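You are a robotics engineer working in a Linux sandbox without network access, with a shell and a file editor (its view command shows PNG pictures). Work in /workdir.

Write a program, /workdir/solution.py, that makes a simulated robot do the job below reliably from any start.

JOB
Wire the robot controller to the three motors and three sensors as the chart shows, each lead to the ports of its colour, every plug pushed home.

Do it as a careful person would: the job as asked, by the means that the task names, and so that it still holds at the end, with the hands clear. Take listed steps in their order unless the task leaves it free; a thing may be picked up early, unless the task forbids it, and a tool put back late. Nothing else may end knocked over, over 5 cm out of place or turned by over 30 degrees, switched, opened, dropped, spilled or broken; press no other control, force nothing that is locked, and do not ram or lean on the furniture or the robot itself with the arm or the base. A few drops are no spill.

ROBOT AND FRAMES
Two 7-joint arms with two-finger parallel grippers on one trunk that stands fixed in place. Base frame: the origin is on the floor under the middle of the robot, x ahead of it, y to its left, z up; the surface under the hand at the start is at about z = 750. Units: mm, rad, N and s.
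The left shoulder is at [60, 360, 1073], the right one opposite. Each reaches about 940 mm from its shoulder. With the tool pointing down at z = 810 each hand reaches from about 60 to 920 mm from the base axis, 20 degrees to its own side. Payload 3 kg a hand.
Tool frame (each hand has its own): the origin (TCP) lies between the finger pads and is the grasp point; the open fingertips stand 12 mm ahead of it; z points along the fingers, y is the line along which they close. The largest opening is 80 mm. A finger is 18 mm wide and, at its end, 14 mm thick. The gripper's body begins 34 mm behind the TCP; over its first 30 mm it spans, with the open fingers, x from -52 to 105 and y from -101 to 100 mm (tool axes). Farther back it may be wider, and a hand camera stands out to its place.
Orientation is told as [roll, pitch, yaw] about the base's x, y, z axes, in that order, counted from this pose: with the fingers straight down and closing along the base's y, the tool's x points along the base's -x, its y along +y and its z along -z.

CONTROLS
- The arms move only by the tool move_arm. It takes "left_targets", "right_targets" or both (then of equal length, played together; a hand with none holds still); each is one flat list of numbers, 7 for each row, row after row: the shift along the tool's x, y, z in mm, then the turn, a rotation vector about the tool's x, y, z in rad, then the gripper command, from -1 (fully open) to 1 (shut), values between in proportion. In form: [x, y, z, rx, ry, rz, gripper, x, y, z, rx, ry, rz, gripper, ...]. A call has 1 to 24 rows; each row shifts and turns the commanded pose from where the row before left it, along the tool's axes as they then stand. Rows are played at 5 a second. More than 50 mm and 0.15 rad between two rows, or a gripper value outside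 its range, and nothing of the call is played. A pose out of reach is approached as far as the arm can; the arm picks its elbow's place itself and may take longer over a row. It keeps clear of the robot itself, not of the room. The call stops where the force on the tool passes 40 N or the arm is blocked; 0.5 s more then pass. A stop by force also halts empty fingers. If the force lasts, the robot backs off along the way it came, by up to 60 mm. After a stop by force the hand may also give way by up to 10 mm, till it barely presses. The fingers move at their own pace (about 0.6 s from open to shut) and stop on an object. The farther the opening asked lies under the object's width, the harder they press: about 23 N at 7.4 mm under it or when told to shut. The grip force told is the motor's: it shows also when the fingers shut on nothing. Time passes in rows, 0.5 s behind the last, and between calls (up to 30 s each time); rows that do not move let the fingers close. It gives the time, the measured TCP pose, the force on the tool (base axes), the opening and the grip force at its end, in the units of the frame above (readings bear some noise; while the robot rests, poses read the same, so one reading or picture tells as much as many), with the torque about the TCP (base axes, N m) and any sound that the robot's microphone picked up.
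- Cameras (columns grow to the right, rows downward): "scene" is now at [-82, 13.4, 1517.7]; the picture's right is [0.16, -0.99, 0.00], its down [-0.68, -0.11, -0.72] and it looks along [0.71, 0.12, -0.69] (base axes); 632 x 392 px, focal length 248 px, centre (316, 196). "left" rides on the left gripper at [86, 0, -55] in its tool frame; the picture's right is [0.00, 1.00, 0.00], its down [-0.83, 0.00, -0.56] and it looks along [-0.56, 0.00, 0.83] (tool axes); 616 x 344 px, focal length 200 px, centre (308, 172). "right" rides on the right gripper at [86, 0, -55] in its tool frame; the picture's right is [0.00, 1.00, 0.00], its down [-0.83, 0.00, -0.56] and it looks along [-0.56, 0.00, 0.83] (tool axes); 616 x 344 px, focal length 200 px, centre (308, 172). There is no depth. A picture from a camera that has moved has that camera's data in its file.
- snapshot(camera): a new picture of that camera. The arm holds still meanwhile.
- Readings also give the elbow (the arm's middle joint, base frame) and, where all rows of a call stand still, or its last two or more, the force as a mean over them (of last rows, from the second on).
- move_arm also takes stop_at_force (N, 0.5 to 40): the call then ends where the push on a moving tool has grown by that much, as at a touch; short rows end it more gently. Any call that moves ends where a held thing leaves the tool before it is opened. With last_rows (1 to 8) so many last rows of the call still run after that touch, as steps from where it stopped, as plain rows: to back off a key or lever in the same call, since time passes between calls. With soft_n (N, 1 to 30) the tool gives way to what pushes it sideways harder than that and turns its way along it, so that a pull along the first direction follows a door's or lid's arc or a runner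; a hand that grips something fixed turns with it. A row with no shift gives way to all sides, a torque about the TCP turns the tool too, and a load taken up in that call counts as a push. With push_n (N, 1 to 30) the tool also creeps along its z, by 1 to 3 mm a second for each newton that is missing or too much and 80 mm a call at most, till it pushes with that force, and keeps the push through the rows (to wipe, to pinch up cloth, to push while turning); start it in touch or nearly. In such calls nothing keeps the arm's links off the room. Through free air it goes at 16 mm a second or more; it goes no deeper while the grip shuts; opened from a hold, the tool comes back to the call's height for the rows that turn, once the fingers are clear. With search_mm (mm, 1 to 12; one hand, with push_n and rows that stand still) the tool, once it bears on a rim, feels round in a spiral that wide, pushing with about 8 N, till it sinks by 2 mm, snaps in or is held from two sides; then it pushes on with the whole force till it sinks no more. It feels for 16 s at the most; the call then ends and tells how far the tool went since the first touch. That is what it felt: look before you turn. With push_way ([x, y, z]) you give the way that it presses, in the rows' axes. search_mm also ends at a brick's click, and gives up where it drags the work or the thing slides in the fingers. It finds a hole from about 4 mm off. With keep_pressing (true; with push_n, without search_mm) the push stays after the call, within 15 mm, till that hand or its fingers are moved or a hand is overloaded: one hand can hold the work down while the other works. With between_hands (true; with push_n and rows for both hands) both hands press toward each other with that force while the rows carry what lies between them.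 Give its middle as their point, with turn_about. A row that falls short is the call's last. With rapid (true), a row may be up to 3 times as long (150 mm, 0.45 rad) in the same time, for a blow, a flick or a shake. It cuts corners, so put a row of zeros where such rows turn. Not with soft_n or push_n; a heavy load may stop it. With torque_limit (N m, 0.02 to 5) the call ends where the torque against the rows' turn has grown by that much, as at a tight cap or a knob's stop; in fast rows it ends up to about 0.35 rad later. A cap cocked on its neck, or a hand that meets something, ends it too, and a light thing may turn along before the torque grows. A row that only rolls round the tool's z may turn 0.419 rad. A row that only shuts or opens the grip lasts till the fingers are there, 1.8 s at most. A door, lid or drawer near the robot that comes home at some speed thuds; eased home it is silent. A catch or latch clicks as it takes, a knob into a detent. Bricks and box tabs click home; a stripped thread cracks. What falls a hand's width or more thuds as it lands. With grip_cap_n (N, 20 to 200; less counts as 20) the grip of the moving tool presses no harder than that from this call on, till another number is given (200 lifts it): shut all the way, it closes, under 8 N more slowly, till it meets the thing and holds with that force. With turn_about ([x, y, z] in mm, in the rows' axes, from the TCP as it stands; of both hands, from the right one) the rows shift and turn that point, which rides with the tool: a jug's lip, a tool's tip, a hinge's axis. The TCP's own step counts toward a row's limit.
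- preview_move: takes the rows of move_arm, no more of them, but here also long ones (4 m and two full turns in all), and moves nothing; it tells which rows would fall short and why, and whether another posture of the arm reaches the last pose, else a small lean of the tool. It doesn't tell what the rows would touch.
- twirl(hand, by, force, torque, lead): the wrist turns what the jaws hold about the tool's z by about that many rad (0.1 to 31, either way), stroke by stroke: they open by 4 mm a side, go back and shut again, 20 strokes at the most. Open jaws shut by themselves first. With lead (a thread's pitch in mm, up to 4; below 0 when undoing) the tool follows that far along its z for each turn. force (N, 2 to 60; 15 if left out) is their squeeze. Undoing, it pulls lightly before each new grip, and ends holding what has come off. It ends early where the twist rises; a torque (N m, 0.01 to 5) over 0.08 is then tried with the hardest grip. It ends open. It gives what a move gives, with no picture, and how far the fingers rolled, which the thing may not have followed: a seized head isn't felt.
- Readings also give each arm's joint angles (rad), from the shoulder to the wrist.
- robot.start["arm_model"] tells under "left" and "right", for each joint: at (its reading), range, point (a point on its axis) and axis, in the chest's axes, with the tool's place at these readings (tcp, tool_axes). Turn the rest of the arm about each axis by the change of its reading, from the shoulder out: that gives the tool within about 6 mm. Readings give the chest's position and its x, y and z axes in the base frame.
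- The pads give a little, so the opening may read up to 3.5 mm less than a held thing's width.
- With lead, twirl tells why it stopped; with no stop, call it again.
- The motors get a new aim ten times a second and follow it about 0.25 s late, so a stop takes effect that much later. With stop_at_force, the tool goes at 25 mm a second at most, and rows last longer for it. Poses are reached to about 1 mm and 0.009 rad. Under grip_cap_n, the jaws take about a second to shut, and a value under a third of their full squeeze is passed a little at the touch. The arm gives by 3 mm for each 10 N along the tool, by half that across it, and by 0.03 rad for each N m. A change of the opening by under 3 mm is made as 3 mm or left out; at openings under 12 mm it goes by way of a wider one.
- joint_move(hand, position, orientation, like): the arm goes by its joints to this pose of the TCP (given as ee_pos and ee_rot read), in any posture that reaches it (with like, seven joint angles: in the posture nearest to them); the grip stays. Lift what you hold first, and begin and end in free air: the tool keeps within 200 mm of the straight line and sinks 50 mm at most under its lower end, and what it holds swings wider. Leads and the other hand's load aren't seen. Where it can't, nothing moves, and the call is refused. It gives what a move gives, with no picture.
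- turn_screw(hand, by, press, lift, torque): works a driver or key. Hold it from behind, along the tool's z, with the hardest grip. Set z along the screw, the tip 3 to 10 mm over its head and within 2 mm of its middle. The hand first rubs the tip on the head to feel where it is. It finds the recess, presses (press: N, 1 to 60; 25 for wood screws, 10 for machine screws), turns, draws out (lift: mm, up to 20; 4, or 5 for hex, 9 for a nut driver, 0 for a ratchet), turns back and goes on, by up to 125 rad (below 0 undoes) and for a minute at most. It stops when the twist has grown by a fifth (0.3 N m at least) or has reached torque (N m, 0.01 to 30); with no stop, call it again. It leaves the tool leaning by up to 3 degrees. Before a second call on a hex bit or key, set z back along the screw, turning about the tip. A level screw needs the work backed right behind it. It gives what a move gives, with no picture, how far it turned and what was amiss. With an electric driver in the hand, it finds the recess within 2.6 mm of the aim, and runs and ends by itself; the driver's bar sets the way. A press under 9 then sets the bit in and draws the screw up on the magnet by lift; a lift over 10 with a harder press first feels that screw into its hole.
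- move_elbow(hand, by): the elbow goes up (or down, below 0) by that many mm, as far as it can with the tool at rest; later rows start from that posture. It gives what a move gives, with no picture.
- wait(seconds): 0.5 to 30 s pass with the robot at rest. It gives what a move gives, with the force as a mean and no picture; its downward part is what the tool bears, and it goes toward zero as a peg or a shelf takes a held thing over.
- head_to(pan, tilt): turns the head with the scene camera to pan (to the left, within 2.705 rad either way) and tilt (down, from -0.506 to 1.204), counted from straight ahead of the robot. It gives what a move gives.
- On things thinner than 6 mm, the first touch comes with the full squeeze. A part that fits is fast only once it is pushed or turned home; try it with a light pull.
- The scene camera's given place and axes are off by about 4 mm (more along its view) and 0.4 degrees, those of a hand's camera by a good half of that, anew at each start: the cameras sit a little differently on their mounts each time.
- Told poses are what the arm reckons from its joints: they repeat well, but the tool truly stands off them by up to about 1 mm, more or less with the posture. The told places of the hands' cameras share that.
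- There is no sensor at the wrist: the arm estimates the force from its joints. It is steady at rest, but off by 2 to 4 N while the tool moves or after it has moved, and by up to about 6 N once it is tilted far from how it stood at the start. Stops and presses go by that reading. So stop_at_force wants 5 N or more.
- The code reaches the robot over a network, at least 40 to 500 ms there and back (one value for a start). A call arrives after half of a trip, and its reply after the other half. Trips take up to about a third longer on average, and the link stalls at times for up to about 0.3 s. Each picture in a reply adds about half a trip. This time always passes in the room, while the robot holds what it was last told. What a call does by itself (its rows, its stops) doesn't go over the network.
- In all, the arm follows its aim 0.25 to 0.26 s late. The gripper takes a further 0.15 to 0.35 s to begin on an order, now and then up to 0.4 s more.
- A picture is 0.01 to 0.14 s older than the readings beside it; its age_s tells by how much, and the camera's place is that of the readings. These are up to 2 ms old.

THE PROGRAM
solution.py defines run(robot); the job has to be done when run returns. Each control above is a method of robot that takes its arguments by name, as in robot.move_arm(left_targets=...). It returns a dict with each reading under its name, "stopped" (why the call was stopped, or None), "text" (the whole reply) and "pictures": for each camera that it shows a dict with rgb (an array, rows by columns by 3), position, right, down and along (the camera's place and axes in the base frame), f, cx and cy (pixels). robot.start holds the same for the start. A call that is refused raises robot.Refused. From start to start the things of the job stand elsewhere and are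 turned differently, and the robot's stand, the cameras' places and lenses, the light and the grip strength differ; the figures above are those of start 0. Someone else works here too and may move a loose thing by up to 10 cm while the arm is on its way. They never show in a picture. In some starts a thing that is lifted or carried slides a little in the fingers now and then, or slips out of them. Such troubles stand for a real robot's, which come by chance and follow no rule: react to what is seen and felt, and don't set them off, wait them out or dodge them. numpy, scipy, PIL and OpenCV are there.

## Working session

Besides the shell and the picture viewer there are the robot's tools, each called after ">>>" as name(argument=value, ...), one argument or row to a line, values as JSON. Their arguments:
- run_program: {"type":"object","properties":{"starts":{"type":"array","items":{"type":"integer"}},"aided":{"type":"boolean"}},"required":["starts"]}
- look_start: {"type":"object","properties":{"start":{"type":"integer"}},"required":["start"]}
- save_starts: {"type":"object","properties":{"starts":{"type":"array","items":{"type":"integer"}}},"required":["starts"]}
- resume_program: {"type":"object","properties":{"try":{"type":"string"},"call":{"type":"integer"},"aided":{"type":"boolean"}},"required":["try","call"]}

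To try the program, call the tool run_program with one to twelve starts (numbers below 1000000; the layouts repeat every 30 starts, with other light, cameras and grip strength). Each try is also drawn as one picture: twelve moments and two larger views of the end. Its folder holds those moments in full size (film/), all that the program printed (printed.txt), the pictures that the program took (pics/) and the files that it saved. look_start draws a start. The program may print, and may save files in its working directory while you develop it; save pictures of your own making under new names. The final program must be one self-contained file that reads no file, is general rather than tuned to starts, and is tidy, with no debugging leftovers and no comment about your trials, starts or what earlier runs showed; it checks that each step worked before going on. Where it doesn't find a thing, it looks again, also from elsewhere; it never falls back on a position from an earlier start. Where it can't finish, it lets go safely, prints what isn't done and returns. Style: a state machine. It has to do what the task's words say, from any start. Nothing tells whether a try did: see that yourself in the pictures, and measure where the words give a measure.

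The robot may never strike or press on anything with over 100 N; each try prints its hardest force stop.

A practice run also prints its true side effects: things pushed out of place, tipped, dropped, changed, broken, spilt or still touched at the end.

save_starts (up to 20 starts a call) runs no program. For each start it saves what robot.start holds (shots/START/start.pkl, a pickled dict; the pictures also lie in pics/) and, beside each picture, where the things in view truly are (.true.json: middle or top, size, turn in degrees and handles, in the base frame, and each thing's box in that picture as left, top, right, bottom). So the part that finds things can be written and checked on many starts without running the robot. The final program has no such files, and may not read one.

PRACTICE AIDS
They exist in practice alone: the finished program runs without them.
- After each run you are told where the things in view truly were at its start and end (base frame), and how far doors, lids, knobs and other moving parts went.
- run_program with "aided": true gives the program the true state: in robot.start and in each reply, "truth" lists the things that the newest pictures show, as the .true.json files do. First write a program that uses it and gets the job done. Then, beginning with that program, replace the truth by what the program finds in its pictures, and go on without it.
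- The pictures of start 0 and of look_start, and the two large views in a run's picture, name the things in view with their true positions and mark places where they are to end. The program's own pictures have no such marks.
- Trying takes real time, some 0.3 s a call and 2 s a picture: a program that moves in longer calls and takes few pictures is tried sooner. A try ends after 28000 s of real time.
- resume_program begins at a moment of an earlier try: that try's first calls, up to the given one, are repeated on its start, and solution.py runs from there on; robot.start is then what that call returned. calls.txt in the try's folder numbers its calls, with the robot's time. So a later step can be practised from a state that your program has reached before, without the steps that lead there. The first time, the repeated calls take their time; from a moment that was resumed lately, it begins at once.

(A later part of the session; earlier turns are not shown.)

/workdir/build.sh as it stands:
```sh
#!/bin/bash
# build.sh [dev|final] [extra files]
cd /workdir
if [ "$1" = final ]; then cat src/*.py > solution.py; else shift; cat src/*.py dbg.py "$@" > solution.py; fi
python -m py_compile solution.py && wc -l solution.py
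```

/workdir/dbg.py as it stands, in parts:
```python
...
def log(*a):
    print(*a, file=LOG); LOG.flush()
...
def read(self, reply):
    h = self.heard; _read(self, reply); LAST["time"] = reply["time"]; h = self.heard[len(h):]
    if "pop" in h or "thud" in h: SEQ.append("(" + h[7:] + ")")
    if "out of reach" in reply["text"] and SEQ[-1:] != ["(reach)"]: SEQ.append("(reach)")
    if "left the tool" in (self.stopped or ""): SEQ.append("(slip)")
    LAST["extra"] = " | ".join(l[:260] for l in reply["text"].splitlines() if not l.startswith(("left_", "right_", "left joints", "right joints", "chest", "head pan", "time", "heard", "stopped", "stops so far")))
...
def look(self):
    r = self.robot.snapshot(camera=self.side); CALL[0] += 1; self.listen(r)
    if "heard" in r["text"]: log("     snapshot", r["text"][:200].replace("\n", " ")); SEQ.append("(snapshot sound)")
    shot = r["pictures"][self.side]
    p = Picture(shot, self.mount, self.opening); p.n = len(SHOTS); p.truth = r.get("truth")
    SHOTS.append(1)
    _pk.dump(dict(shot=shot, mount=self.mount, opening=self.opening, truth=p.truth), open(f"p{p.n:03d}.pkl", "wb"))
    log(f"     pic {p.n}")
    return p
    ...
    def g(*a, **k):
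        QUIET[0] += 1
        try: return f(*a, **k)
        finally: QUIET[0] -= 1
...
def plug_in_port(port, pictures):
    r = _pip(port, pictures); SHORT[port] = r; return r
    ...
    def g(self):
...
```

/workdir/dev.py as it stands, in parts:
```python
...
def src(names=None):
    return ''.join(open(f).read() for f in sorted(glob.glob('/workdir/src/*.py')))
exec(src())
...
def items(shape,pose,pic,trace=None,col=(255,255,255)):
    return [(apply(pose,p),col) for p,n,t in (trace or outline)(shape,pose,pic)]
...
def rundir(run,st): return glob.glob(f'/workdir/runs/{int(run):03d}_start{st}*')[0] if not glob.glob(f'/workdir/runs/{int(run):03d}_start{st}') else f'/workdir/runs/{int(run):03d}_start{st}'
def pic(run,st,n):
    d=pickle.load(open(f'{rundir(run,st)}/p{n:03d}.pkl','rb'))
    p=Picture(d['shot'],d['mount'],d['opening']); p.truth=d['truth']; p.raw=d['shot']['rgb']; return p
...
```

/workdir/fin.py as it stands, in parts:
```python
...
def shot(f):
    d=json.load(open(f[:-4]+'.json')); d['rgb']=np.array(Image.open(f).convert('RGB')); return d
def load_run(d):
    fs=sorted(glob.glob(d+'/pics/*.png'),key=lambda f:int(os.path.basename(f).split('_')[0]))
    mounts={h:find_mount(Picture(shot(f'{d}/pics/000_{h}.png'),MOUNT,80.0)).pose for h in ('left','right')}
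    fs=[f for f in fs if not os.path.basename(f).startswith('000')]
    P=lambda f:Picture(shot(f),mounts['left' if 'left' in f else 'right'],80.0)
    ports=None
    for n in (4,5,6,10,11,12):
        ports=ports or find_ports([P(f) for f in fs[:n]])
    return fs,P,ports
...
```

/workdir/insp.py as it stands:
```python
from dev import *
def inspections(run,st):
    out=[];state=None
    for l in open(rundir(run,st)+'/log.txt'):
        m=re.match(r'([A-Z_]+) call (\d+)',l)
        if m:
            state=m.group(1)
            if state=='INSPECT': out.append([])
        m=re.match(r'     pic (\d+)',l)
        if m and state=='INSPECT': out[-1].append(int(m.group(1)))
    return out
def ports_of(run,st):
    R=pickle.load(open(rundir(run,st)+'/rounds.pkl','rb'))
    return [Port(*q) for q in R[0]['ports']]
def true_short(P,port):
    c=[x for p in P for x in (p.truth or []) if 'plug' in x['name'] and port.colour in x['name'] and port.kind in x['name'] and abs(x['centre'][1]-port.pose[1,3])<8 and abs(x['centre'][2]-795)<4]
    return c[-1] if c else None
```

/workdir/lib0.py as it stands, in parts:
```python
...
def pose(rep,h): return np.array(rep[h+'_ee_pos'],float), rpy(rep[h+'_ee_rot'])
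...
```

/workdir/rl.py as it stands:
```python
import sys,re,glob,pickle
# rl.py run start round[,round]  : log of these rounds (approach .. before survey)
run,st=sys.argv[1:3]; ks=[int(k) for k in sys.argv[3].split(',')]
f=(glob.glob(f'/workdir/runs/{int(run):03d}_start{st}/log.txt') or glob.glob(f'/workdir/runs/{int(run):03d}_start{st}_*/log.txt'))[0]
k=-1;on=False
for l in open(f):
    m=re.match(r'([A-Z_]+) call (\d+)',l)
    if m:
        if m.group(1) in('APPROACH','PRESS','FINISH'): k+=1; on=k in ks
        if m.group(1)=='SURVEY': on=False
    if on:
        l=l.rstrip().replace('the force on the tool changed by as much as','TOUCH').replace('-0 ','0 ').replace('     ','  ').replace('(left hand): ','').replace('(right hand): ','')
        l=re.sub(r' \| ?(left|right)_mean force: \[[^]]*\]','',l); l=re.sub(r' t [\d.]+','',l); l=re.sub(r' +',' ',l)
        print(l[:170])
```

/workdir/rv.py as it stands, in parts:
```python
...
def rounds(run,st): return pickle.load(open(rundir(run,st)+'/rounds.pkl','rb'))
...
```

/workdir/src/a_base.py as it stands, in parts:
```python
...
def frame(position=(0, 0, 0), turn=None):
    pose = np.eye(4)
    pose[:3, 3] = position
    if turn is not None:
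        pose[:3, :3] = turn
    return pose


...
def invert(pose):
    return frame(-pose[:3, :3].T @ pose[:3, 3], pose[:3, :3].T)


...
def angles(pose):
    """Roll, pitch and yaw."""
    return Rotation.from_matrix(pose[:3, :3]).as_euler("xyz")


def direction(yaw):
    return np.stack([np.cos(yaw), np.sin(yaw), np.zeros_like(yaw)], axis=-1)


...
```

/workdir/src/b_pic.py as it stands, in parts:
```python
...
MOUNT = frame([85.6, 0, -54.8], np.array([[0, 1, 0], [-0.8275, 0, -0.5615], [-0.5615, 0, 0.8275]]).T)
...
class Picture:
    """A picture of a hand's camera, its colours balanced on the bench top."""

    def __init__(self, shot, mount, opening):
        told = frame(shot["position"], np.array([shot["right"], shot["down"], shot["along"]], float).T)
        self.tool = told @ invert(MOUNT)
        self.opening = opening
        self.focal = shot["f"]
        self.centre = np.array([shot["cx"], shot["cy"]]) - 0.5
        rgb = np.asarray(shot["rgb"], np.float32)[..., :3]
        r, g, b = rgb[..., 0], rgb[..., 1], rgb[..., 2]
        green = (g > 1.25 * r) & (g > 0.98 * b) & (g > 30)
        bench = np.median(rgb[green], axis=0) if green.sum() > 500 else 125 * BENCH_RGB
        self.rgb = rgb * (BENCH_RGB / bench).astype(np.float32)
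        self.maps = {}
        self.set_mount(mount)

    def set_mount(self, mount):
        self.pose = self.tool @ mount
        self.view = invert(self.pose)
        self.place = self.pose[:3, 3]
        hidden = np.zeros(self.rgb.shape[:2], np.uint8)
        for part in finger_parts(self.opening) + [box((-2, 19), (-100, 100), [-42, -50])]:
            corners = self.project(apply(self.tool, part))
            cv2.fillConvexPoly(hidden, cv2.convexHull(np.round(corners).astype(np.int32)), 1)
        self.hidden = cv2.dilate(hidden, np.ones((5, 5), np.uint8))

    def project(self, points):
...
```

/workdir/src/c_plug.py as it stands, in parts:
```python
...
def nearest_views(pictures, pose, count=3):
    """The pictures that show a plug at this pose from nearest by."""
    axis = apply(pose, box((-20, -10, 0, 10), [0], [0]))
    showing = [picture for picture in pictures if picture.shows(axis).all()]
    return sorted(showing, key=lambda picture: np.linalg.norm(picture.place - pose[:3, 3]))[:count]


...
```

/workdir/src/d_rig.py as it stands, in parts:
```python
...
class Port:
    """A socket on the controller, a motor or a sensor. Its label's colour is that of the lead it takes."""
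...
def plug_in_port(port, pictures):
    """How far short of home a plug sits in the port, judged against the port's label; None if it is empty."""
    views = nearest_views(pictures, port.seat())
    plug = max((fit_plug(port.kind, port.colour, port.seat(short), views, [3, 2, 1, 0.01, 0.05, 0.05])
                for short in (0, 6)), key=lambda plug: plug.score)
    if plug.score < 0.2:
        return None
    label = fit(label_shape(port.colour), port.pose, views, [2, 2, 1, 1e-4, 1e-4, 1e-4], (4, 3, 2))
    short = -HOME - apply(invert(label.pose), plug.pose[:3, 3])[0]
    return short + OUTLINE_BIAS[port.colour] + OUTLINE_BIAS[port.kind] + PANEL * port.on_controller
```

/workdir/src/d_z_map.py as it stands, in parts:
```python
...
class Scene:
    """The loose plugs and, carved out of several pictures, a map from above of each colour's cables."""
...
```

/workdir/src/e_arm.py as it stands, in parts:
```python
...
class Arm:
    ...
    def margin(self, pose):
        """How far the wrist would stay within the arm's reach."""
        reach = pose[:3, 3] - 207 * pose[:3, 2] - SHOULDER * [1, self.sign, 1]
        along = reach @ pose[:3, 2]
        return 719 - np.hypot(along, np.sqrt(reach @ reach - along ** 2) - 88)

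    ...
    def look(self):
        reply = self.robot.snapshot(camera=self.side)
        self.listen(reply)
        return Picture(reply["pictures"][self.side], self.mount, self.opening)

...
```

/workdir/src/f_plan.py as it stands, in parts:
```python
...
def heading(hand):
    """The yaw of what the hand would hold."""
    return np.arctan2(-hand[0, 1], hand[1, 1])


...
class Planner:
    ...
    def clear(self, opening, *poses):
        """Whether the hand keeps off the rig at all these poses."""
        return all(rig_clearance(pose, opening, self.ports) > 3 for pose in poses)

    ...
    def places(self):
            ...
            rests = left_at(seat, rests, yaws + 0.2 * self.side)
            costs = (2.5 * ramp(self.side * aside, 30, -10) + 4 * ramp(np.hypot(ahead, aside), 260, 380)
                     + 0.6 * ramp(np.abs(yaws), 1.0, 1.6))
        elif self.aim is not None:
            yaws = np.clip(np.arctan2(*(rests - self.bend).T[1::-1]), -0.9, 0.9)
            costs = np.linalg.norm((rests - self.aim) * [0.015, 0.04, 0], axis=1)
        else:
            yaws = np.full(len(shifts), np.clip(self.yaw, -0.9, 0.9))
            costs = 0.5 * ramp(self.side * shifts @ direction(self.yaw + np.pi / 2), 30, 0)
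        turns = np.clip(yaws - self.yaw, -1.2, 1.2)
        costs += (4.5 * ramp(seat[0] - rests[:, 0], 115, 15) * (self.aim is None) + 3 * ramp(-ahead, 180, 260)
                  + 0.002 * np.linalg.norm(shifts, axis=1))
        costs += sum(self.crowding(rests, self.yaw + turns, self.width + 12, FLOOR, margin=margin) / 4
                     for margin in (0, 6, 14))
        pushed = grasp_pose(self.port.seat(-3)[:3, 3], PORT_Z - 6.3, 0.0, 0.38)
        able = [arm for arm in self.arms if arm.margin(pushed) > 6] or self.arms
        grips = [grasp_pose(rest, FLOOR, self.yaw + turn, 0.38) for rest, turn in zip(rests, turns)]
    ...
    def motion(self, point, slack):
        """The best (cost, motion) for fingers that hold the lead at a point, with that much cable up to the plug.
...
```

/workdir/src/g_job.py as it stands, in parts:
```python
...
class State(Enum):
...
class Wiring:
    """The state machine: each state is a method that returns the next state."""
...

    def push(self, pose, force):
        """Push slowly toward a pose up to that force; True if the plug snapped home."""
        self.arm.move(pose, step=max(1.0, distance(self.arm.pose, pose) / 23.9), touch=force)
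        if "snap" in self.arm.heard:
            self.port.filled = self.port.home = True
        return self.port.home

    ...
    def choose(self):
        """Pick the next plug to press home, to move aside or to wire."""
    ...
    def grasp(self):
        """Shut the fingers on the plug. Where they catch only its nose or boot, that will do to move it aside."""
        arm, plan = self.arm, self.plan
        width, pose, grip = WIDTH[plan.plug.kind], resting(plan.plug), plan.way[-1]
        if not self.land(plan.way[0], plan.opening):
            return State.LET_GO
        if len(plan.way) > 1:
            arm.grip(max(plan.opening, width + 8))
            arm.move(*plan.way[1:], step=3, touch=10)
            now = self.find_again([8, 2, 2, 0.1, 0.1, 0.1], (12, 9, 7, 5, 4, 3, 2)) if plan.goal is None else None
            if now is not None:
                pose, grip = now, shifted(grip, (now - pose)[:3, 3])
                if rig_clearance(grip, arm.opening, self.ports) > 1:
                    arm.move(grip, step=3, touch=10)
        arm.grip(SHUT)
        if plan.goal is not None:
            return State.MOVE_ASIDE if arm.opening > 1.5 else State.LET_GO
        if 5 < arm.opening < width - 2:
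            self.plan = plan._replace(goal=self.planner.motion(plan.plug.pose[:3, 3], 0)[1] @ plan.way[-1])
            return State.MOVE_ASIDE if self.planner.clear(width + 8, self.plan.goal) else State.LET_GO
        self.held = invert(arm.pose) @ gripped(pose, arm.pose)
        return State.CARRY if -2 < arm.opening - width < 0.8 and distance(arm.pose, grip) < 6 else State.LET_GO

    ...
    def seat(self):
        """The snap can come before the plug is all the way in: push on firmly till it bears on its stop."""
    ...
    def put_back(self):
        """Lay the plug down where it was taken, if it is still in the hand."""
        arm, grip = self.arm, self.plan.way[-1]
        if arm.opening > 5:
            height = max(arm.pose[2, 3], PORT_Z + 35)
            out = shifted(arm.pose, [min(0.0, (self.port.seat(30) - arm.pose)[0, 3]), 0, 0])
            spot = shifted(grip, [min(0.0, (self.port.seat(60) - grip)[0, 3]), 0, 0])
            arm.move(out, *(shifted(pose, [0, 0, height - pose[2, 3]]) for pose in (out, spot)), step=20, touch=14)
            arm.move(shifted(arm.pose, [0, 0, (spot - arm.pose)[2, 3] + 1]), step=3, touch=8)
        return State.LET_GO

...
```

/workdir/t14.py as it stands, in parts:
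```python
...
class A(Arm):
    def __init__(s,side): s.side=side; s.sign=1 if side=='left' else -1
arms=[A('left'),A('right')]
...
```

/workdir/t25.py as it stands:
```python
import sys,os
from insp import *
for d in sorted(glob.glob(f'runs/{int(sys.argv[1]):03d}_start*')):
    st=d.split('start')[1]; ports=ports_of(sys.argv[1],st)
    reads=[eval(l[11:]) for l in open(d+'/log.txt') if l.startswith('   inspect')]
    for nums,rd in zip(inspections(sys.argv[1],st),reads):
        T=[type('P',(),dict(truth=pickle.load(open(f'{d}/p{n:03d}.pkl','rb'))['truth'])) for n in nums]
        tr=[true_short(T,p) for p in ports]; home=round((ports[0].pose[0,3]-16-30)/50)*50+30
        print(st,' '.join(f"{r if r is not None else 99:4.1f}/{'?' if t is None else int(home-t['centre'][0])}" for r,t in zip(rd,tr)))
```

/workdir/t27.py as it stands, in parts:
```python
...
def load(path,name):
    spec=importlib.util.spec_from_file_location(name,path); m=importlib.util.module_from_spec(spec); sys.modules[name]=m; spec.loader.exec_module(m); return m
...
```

```bash
cd /workdir && python t28.py 33; python t25.py 33 | cut -c1-140; python rl.py 33 165 18 2>/dev/null | sed 's/q \[[^]]*\]//' | cut -c1-210 | head -70
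```

```text
33 111 
33 160 
33 161 
33 162 rsD:new->-1@SURV137(rsD 0.00 r (65) rsD:-1->0@INSE152(rsC 0.00 r (64)
33 163 
33 164 
33 165 rsD:new->-1@SURV76(rsD 0.00 r (65) rsD:-1->0@SURV92(rsC 0.36 l (63)
33 166 
33 167 
33 168 rsC:new->-1@SURV93(rsC 0.29 l (67) rsC:-1->0@SURV186(bmC 0.00 l (66)
111 -0.1/0 -0.4/0  0.3/0 -0.1/0  0.1/0  0.1/0 -0.1/0  0.1/0 -0.2/? -0.1/0 -0.2/0 -0.4/?
160  0.3/0  0.3/0 -2.3/0  0.1/0  0.0/0  0.6/0  0.2/0  0.2/0  0.1/0 -0.3/0  0.1/0 -0.1/?
160  0.3/0  0.4/0  0.0/0 -0.3/0  0.1/0  0.3/0 -0.1/0 -0.0/0 -0.1/0 -1.7/0  0.9/0  1.3/?
160  0.1/0  0.3/0 -2.0/0  0.1/0  0.2/0  0.4/0  0.2/0  0.2/0 -0.1/0 -0.1/0 -0.2/0 -0.1/?
160  0.2/0  0.2/0  0.2/0 -0.5/0  0.1/0  0.3/0 -0.2/0 -0.1/0  0.0/0 -1.7/0  1.0/0  1.7/?
160  0.5/0  0.3/0 -1.9/0  0.0/0  0.2/0  0.5/0  0.2/0  0.0/0 -0.0/0 -0.2/0  0.0/0 -0.0/?
161  0.2/0 -0.1/0 -0.1/0 -0.0/0 -0.3/0  0.4/0 -0.2/0  0.2/0  0.1/?  0.4/0  0.1/0 -0.1/?
162  0.2/0  0.3/0 -0.5/0 -0.4/0  0.4/0  0.6/0 -0.4/0 -0.0/0  0.2/?  0.3/0  0.0/0 -0.1/?
163 -0.2/0 -0.2/0 -0.2/0 -0.1/0 -0.0/0  0.7/0 -0.2/0  0.1/0  0.1/?  0.0/0  0.4/0  0.1/?
164  0.1/0 -0.2/0 -0.3/0  0.2/0  0.6/0  0.5/0  0.1/0  0.1/0  0.0/? -0.5/0  0.0/0 -0.5/?
165 -0.3/0 -0.5/0 -0.2/0 -0.2/0  0.4/0  0.7/0 -0.2/0  0.1/0  0.2/0  0.3/0  0.3/0  0.3/0
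166  0.0/0 -0.2/0 -0.0/0  0.8/0  0.3/0  0.4/0  0.4/0  0.2/0  0.1/? -0.5/0 -0.1/0 -0.5/?
167 -0.3/0 -0.5/0 -1.5/0  0.0/0  0.2/0  0.5/0  0.3/0  0.4/0  0.1/?  0.1/0  0.3/0  0.1/?
168  0.3/0  0.3/0  0.0/0 -0.3/0  0.0/0  0.1/0  0.1/0 -0.3/0 -0.2/? -0.7/0 -0.4/0 -0.6/?
APPROACH call 817 bsC 0.05 r (594.3,-341.7,765.5|r0 p-18 y-17) open 27.0 back 3 land 3 side 0 skew 0 ret 0
 r 8r -> (593.7,-342.2,821.2|r0 p-18 y-17) F [-0.4 0.8 0.8] w 37.1 
 pic 300
 fit blue sensor (597.0,-342.8,757.6|r-1 p1 y-19) score 0.73 moved [-0.1 -0.3 -0.4]
GRASP call 819
 r 1r -> (594.7,-341.7,815.0|r0 p-18 y-18) F [-0.6 -0.9 0. ] w 27.0 
 r 6r 8 -> (594.5,-341.6,787.5|r0 p-18 y-19) F [-0.1 0.8 0.4] w 27.0 
 r 12r 8 -> (594.2,-341.7,765.5|r0 p-18 y-19) F [-1.3 0.4 -0.1] w 27.0 
 r 2r -> (594.2,-341.7,765.5|r0 p-18 y-19) F [-1.4 0.1 -0.5] w 14.1 
CARRY call 823
 r 27r 14 -> (648.6,-29.1,804.4|r0 p-18 y-0) F [-0.6 -0.5 0.1] w 13.8 
INSERT call 825
 pic 301
 fit blue sensor (653.3,-28.6,791.3|r0 p-15 y0) score 0.51 moved [ 0.8 0.1 -5.4]
 sight nose [-16.3 0.2 2.4] deg [ 0. -14.8 -0. ] port [693.4 -29.3 795.1] held (3.8,0.1,-13.4|r0 p-15 y0)
PUT_BACK call 826
 r 19r 14 -> (594.4,-341.1,830.0|r0 p-18 y-18) F [ 0.3 0.8 -1.1] w 13.8 
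 r 22r 8 -> (594.7,-341.5,779.2|r0 p-18 y-18) F [-0.1 -0.5 0.7] w 13.8  stopped in row 20 TOUCH
LET_GO call 828
 r 2r -> (594.7,-341.4,779.3|r0 p-18 y-18) F [-1.1 -0.5 0.4] w 22.7 
 r 26r 6 -> (624.7,-342.1,879.4|r0 p-18 y-18) F [ 0.2 -1.2 -2.2] w 22.7 
```

```bash
cd /workdir && cat > t30.py <<'E'
import sys,os
from insp import *
def raw(run,st,n):
    d=pickle.load(open(f'{rundir(run,st)}/p{n:03d}.pkl','rb')); p=Picture(d['shot'],d['mount'],d['opening']); p.key=d['mount'].tobytes(); return p
out=[]
for run in sys.argv[1:]:
  for d in sorted(glob.glob(f'runs/{int(run):03d}_start*')):
    st=d.split('start')[1]; ports=ports_of(run,st)
    for nums in inspections(run,st)[-2:]:
        P=[raw(run,st,n) for n in nums]
        for q in ports:
            v=nearest_views(P,q.seat())
            if len({p.key for p in v})<2: continue
            same=[p for p in P if p.key==v[0].key]
            r=(plug_in_port(q,P),plug_in_port(q,same),len(nearest_views(same,q.seat())))
            out.append(r)
A=np.array(out,float); print(len(A))
print('mixed',np.nanmean(A[:,0]),np.nanstd(A[:,0]),np.sort(A[:,0])[[0,1,2,-3,-2,-1]])
for k in (1,2,3):
    B=A[A[:,2]==k]
    if len(B): print('same',k,len(B),np.nanmean(B[:,1]),np.nanstd(B[:,1]),np.sort(B[:,1])[[0,-1]],'| mixed',np.nanstd(B[:,0]))
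E
python t30.py 29 31 33
```

```text
85
mixed -0.049225806149929614 0.6100598818624408 [-2.48 -1.87 -1.75  0.82  1.01  1.71]
same 2 18 -0.0856685697172376 0.31505067154084815 [-0.64  0.4 ] | mixed 0.5332117733707069
same 3 67 0.1932408146930391 0.39510339678821066 [-0.52  1.08] | mixed 0.6232850238353843
```

```bash
cd /workdir && grep -E "^APPROACH|passed its limit" runs/033_start165/log.txt | tail -14 | sed 's/q \[[^]]*\]//' | cut -c1-200; python rv.py 33:165:18-29 | tail -2
```

```text
APPROACH call 817 t 1629.3 bsC 0.05 r (594.3,-341.7,765.5|r0 p-18 y-17) open 27.0 back 3 land 3 side 0 skew 0 ret 0
APPROACH call 847 t 1715.1 bsC 1.19 r (596.3,-325.7,765.5|r0 p-18 y-20) open 23.0 back 9 land 69 side 0 skew 0 ret 0
APPROACH call 877 t 1774.3 bsC 1.39 r (582.8,-253.7,765.5|r0 p-18 y-8) open 23.0 back 3 land 51 side 1 skew 0 ret 0
     r 18r 10 -> (579.4,-253.8,764.3|r0 p-13 y-8) F [-0.7 -0.6 -0.3] w 22.6 t 1795.5   stopped in row 18 (right hand): the force on the tool passed its limit at 4 
APPROACH call 904 t 1828.9 bsC 2.04 r (568.9,-210.9,765.4|r-0 p-18 y0) open 23.0 back 3 land 36 side 1 skew -0 ret 58
APPROACH call 931 t 1882.4 bsC 2.23 r (512.2,-181.4,763.7|r-0 p-3 y5) open 23.0 back 36 land 36 side 1 skew -3 ret 0 goal (466.2,-224.3,763.7|r-0 p-3 y5)
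APPROACH call 954 t 1926.3 bsC 2.26 r (500.0,-222.2,765.4|r0 p-18 y-2) open 23.0 back 3 land 42 side 2 skew 0 ret 0
APPROACH call 981 t 1974.1 bsD 1.07 r (546.7,-192.7,765.9|r0 p-18 y-16) open 23.0 back 3 land 48 side -1 skew 0 ret 68
     r 2r  -> (546.3,-193.5,765.4|r0 p-18 y-17) F [-1.9 -0.4 -0.8] w 4.0 t 1997.3   stopped in row 1 (right hand): the force on the tool passed its limit at 40 
APPROACH call 1005 t 2017.7 bsC 2.81 r (524.8,-195.1,763.2|r-0 p-3 y-1) open 23.0 back 60 land 54 side 1 skew -0 ret 0 goal (449.0,-232.5,763.2|r-0 p-3 y-1)
APPROACH call 1030 t 2064.5 bsC 2.50 r (474.0,-227.7,764.6|r0 p-3 y8) open 23.0 back 36 land 71 side 4 skew -0 ret 0 goal (470.4,-183.1,764.6|r0 p-3 y8)
APPROACH call 1055 t 2111.3 bsD 1.11 r (505.0,-186.4,765.5|r0 p-18 y-5) open 23.0 back 3 land 63 side -0 skew -0 ret 0
APPROACH call 1082 t 2162.1 bsC 1.85 r (546.9,-190.3,765.4|r0 p-18 y12) open 27.0 back 3 land 3 side 0 skew -0 ret 0
APPROACH call 1110 t 2218.2 bsD 0.75 r (533.9,-172.0,765.7|r-0 p-18 y-89) open 27.0 back 3 land 3 side 0 skew 0 ret 0
```

View /workdir/v/a.png

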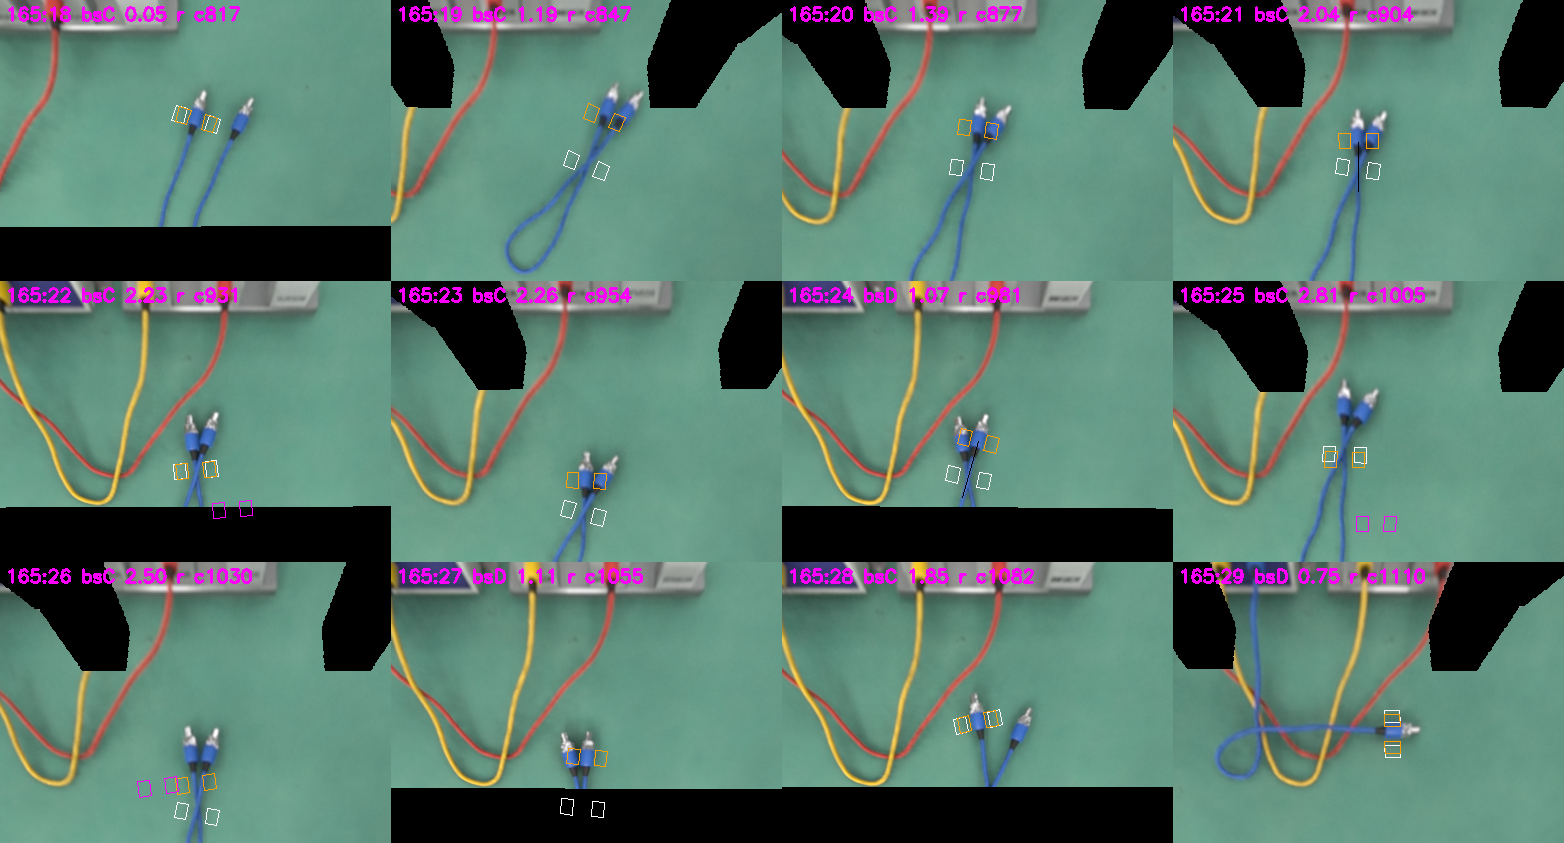

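```bash
cd /workdir && cat > t31.py <<'E'
import sys,os
from insp import *
for run in sys.argv[1:]:
  for d in sorted(glob.glob(f'runs/{int(run):03d}_start*')):
    if not os.path.exists(d+'/rounds.pkl'): continue
    seq=open(d+'/log.txt').read().splitlines()[-1]; R=pickle.load(open(d+'/rounds.pkl','rb'))
    toks=re.split(r' (?=\d+:)',seq)
    for i,t in enumerate(toks):
        if 'put' in t and i+1<len(R):
            k=int(t.split(':')[0]); q=R[k]['ports'][R[k]['port']]
            f=lambda r:' '.join(f"({p[2][0,3]:.0f},{p[2][1,3]:.0f},{np.degrees(angles(p[2])[2]):.0f})" for p in sorted(r['plugs'],key=lambda p:-p[2][1,3]) if p[:2]==q[:2])
            print(run,d.split('start')[1],t[:42],'| port y',round(q[2][1,3]),'grip',R[k]['way'][-1][:2,3].round(),'before',f(R[k]),'after',f(R[k+1]),'| next',' '.join(toks[i+1:i+3])[:40])
E
python t31.py 27 28 29 31 33
```

```text
28 107 14:bmC~ gra car put/ | port y 71 grip [ 565. -108.] before (564,-111,-102) after (567,-103,-99) | next 15:bmC~ gra car put/ 16:PRESS:rsD rel
28 107 15:bmC~ gra car put/ | port y 71 grip [ 567. -100.] before (567,-103,-99) after (589,-69,-84) | next 16:PRESS:rsD rel 17:bmC+
28 107 19:ymD gra car ins put/ | port y 319 grip [612. 308.] before (614,311,59) after (614,314,63) | next 20:ymD~+ 21:ysC+
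28 110 10:rsD gra car ins put/ | port y -210 grip [643. -40.] before (670,-5,-32) (645,-42,-36) after (681,-42,12) (652,-45,-24) | next 11:rsD~ gra/ 12:rsD~+
28 114 12:ymC gra car ins put/ | port y 57 grip [620. 222.] before (607,279,21) (623,223,14) after (604,266,35) (625,226,31) | next 13:ymC+ 14:ymD+
28 95 14:rmC gra car ins put/ | port y 186 grip [704. 442.] before (728,480,-28) (706,441,-28) after (728,444,13) (725,438,-0) | next 15:rmC~ gra car ins put/ 16:rmD+
28 95 15:rmC~ gra car ins put/ | port y 186 grip [719. 438.] before (728,444,13) (725,438,-0) after (728,440,9) | next 16:rmD+ 17:rmC~ gra (pop) car ins rel
29 146 13:ysD~ gra car ins put/ (unwind) | port y -282 grip [ 499. -421.] before (500,-424,-75) after (498,-413,-84) | next 14:ysD+ 15:rmC+
31 132 3:bmC gra car ins put/ | port y -27 grip [676.   3.] before (679,2,-22) after (682,-5,-38) | next 4:bmC~+ 5:C:bsD>
31 151 4:rsD gra (slip) car put/ | port y -209 grip [721.  34.] before (721,78,5) (724,34,4) after (721,78,5) (724,33,5) | next 5:rsD~+ 6:rsC+
33 160 5:rsC gra car ins put/ | port y 39 grip [659.  43.] before (661,46,55) after (666,44,54) | next 6:rsC+ 7:C:rmD>
33 165 18:bsC gra car ins put/ | port y -29 grip [ 594. -342.] before (597,-343,-17) (591,-394,-27) after (605,-329,-20) (598,-350,-35) | next 19:bsC~> 20:bsC~>
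33 166 11:rsC gra car (reach) ins put/ (unwind) | port y -12 grip [731. -59.] before (736,-55,41) after (726,-55,44) | next 12:rsC~+ 13:C:ymD>
```

```bash
cd /workdir && grep -n "set_mount" src/*.py *.py | grep -v "^solution\|^tidy" | head; cp -r src old/src_033; python - <<'E'
import glob
files={f:open(f).read() for f in sorted(glob.glob('src/*.py'))+['dbg.py']}
def R(old,new):
    hits=[f for f,s in files.items() if old in s]
    assert len(hits)==1 and files[hits[0]].count(old)==1,(old,hits)
    files[hits[0]]=files[hits[0]].replace(old,new)
R('''    def __init__(self, shot, mount, opening):
        told = frame(shot["position"], np.array([shot["right"], shot["down"], shot["along"]], float).T)
        self.tool = told @ invert(MOUNT)
        self.opening = opening
''','''    def __init__(self, shot, mount, opening, camera=None):
        told = frame(shot["position"], np.array([shot["right"], shot["down"], shot["along"]], float).T)
        self.tool = told @ invert(MOUNT)
        self.pose = self.tool @ mount
        self.view = invert(self.pose)
        self.place = self.pose[:3, 3]
        self.opening, self.camera = opening, camera
''')
R('''        self.set_mount(mount)

    def set_mount(self, mount):
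        self.pose = self.tool @ mount
        self.view = invert(self.pose)
        self.place = self.pose[:3, 3]
        hidden''','''        self.hidden = self.hand_mask()

    def hand_mask(self):
        """The pixels that the hand itself covers."""
        hidden''')
R('''        self.hidden = cv2.dilate(hidden, np.ones((5, 5), np.uint8))
''','''        return cv2.dilate(hidden, np.ones((5, 5), np.uint8))
''')
R('''    """How far short of home a plug sits in the port, judged against the port's label; None if it is empty."""
    views = nearest_views(pictures, port.seat())
''','''    """How far short of home a plug sits in the port, judged against the port's label; None if it is empty.

    One camera's pictures are used, since two cameras disagree by more than is to be measured.
    """
    cameras = [view.camera for view in nearest_views(pictures, port.seat())]
    camera = max(cameras, key=cameras.count, default=None)
    views = nearest_views([picture for picture in pictures if picture.camera == camera], port.seat())
''')
R('''return Picture(reply["pictures"][self.side], self.mount, self.opening)''','''return Picture(reply["pictures"][self.side], self.mount, self.opening, self.side)''')
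R('''p = Picture(shot, self.mount, self.opening); p.n''','''p = Picture(shot, self.mount, self.opening, self.side); p.n''')
R('''direction(self.yaw + np.pi / 2), 30, 0)''','''direction(self.yaw + np.pi / 2), 55, 0)''')
R('''    def push(self, pose, force):
''','''    def better_place(self):
        """The hand's pose that lays the planned plug in a better place; None if the hand has no room there."""
        goal = self.planner.motion(self.plan.plug.pose[:3, 3], 0)[1] @ self.plan.way[-1]
        return goal if self.planner.clear(self.planner.width + 8, goal) else None

    def push(self, pose, force):
''')
R('''            self.plan = plan._replace(goal=self.planner.motion(plan.plug.pose[:3, 3], 0)[1] @ plan.way[-1])
            return State.MOVE_ASIDE if self.planner.clear(width + 8, self.plan.goal) else State.LET_GO
''','''            self.plan = plan._replace(goal=self.better_place())
            return State.LET_GO if self.plan.goal is None else State.MOVE_ASIDE
''')
R('''        """Lay the plug down where it was taken, if it is still in the hand."""
        arm, grip = self.arm, self.plan.way[-1]
        if arm.opening > 5:
''','''        """Lay the plug down if it is still in the hand: where it was, or aside if it has dragged its fellow there."""
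        arm = self.arm
        if arm.opening > 5:
            aside = None if self.planner.mate.filled else self.better_place()
            grip = self.plan.way[-1] if aside is None else aside
''')
for f,s in files.items(): open(f,'w').write(s)
E
sed -i 's/Picture(d\[.shot.\],d\[.mount.\],d\[.opening.\]); p.truth/Picture(d["shot"],d["mount"],d["opening"],d["mount"].tobytes()); p.truth/' dev.py
sed -i "s/mounts\['left' if 'left' in f else 'right'\],80.0)/mounts['left' if 'left' in f else 'right'],80.0,'left' in f)/" fin.py
cat > t32.py <<'E'
import sys
from dev import *
from t14 import arms
from rv import rounds
for run,st,k in (('28','110',10),('28','114',12),('28','95',14),('33','165',18),('31','151',4)):
    r=rounds(run,st)[k]; W=Wiring.__new__(Wiring); W.arms=arms; W.arm=arms[0]; W.earlier=[]; W.searches=0
    W.ports=[Port(*p,filled=f,home=f) for p,f in zip(r['ports'],r['filled'])]
    W.scene=Scene([pic(run,st,n) for n in r['pics']],W.ports); W.choose(); g=W.better_place()
    print(st,str(W.port),'port y',W.port.pose[1,3].round(),W.plan.way[-1][:2,3],'->',None if g is None else (g[:2,3],np.degrees(heading(g)).round(),W.plan.arm.margin(g).round()),[round(plug_in_port(q,[pic(run,st,n) for n in r['pics']]) or 99,1) for q in W.ports if q.filled])
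E
python t32.py; ./build.sh dev; awk 'length>120' src/*.py
```

```text
src/b_pic.py:57:        self.set_mount(mount)
src/b_pic.py:59:    def set_mount(self, mount):
110 red sensor lead at the sensor port y -210.0 [643.   -40.12] -> (array([600.58, -82.54]), np.float64(-36.0), np.float64(211.0)) [np.float64(0.2), np.float64(1.1)]
114 yellow motor lead at the controller port y 57.0 [620.21 222.24] -> (array([504.3 , 191.19]), np.float64(14.0), np.float64(356.0)) [np.float64(-0.4), np.float64(0.8), np.float64(0.4), np.float64(0.1)]
95 red motor lead at the controller port y 186.0 [703.83 442.27] -> (array([661.4 , 399.85]), np.float64(-28.0), np.float64(236.0)) [np.float64(0.4), np.float64(0.4), np.float64(0.5), np.float64(0.8), np.float64(0.5), np.float64(0.6), np.float64(-0.0), np.float64(0.3)]
165 blue sensor lead at the controller port y -29.0 [ 594.31 -341.65] -> (array([ 549.31, -263.71]), np.float64(-17.0), np.float64(337.0)) [np.float64(0.1), np.float64(-0.0), np.float64(0.0), np.float64(0.5), np.float64(0.4), np.float64(0.9), np.float64(0.6), np.float64(0.3), np.float64(-0.3), np.float64(0.5)]
151 red sensor lead at the sensor port y -209.0 [721.42  33.61] -> (array([657.78, -30.03]), np.float64(4.0), np.float64(162.0)) []
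1682 solution.py
```

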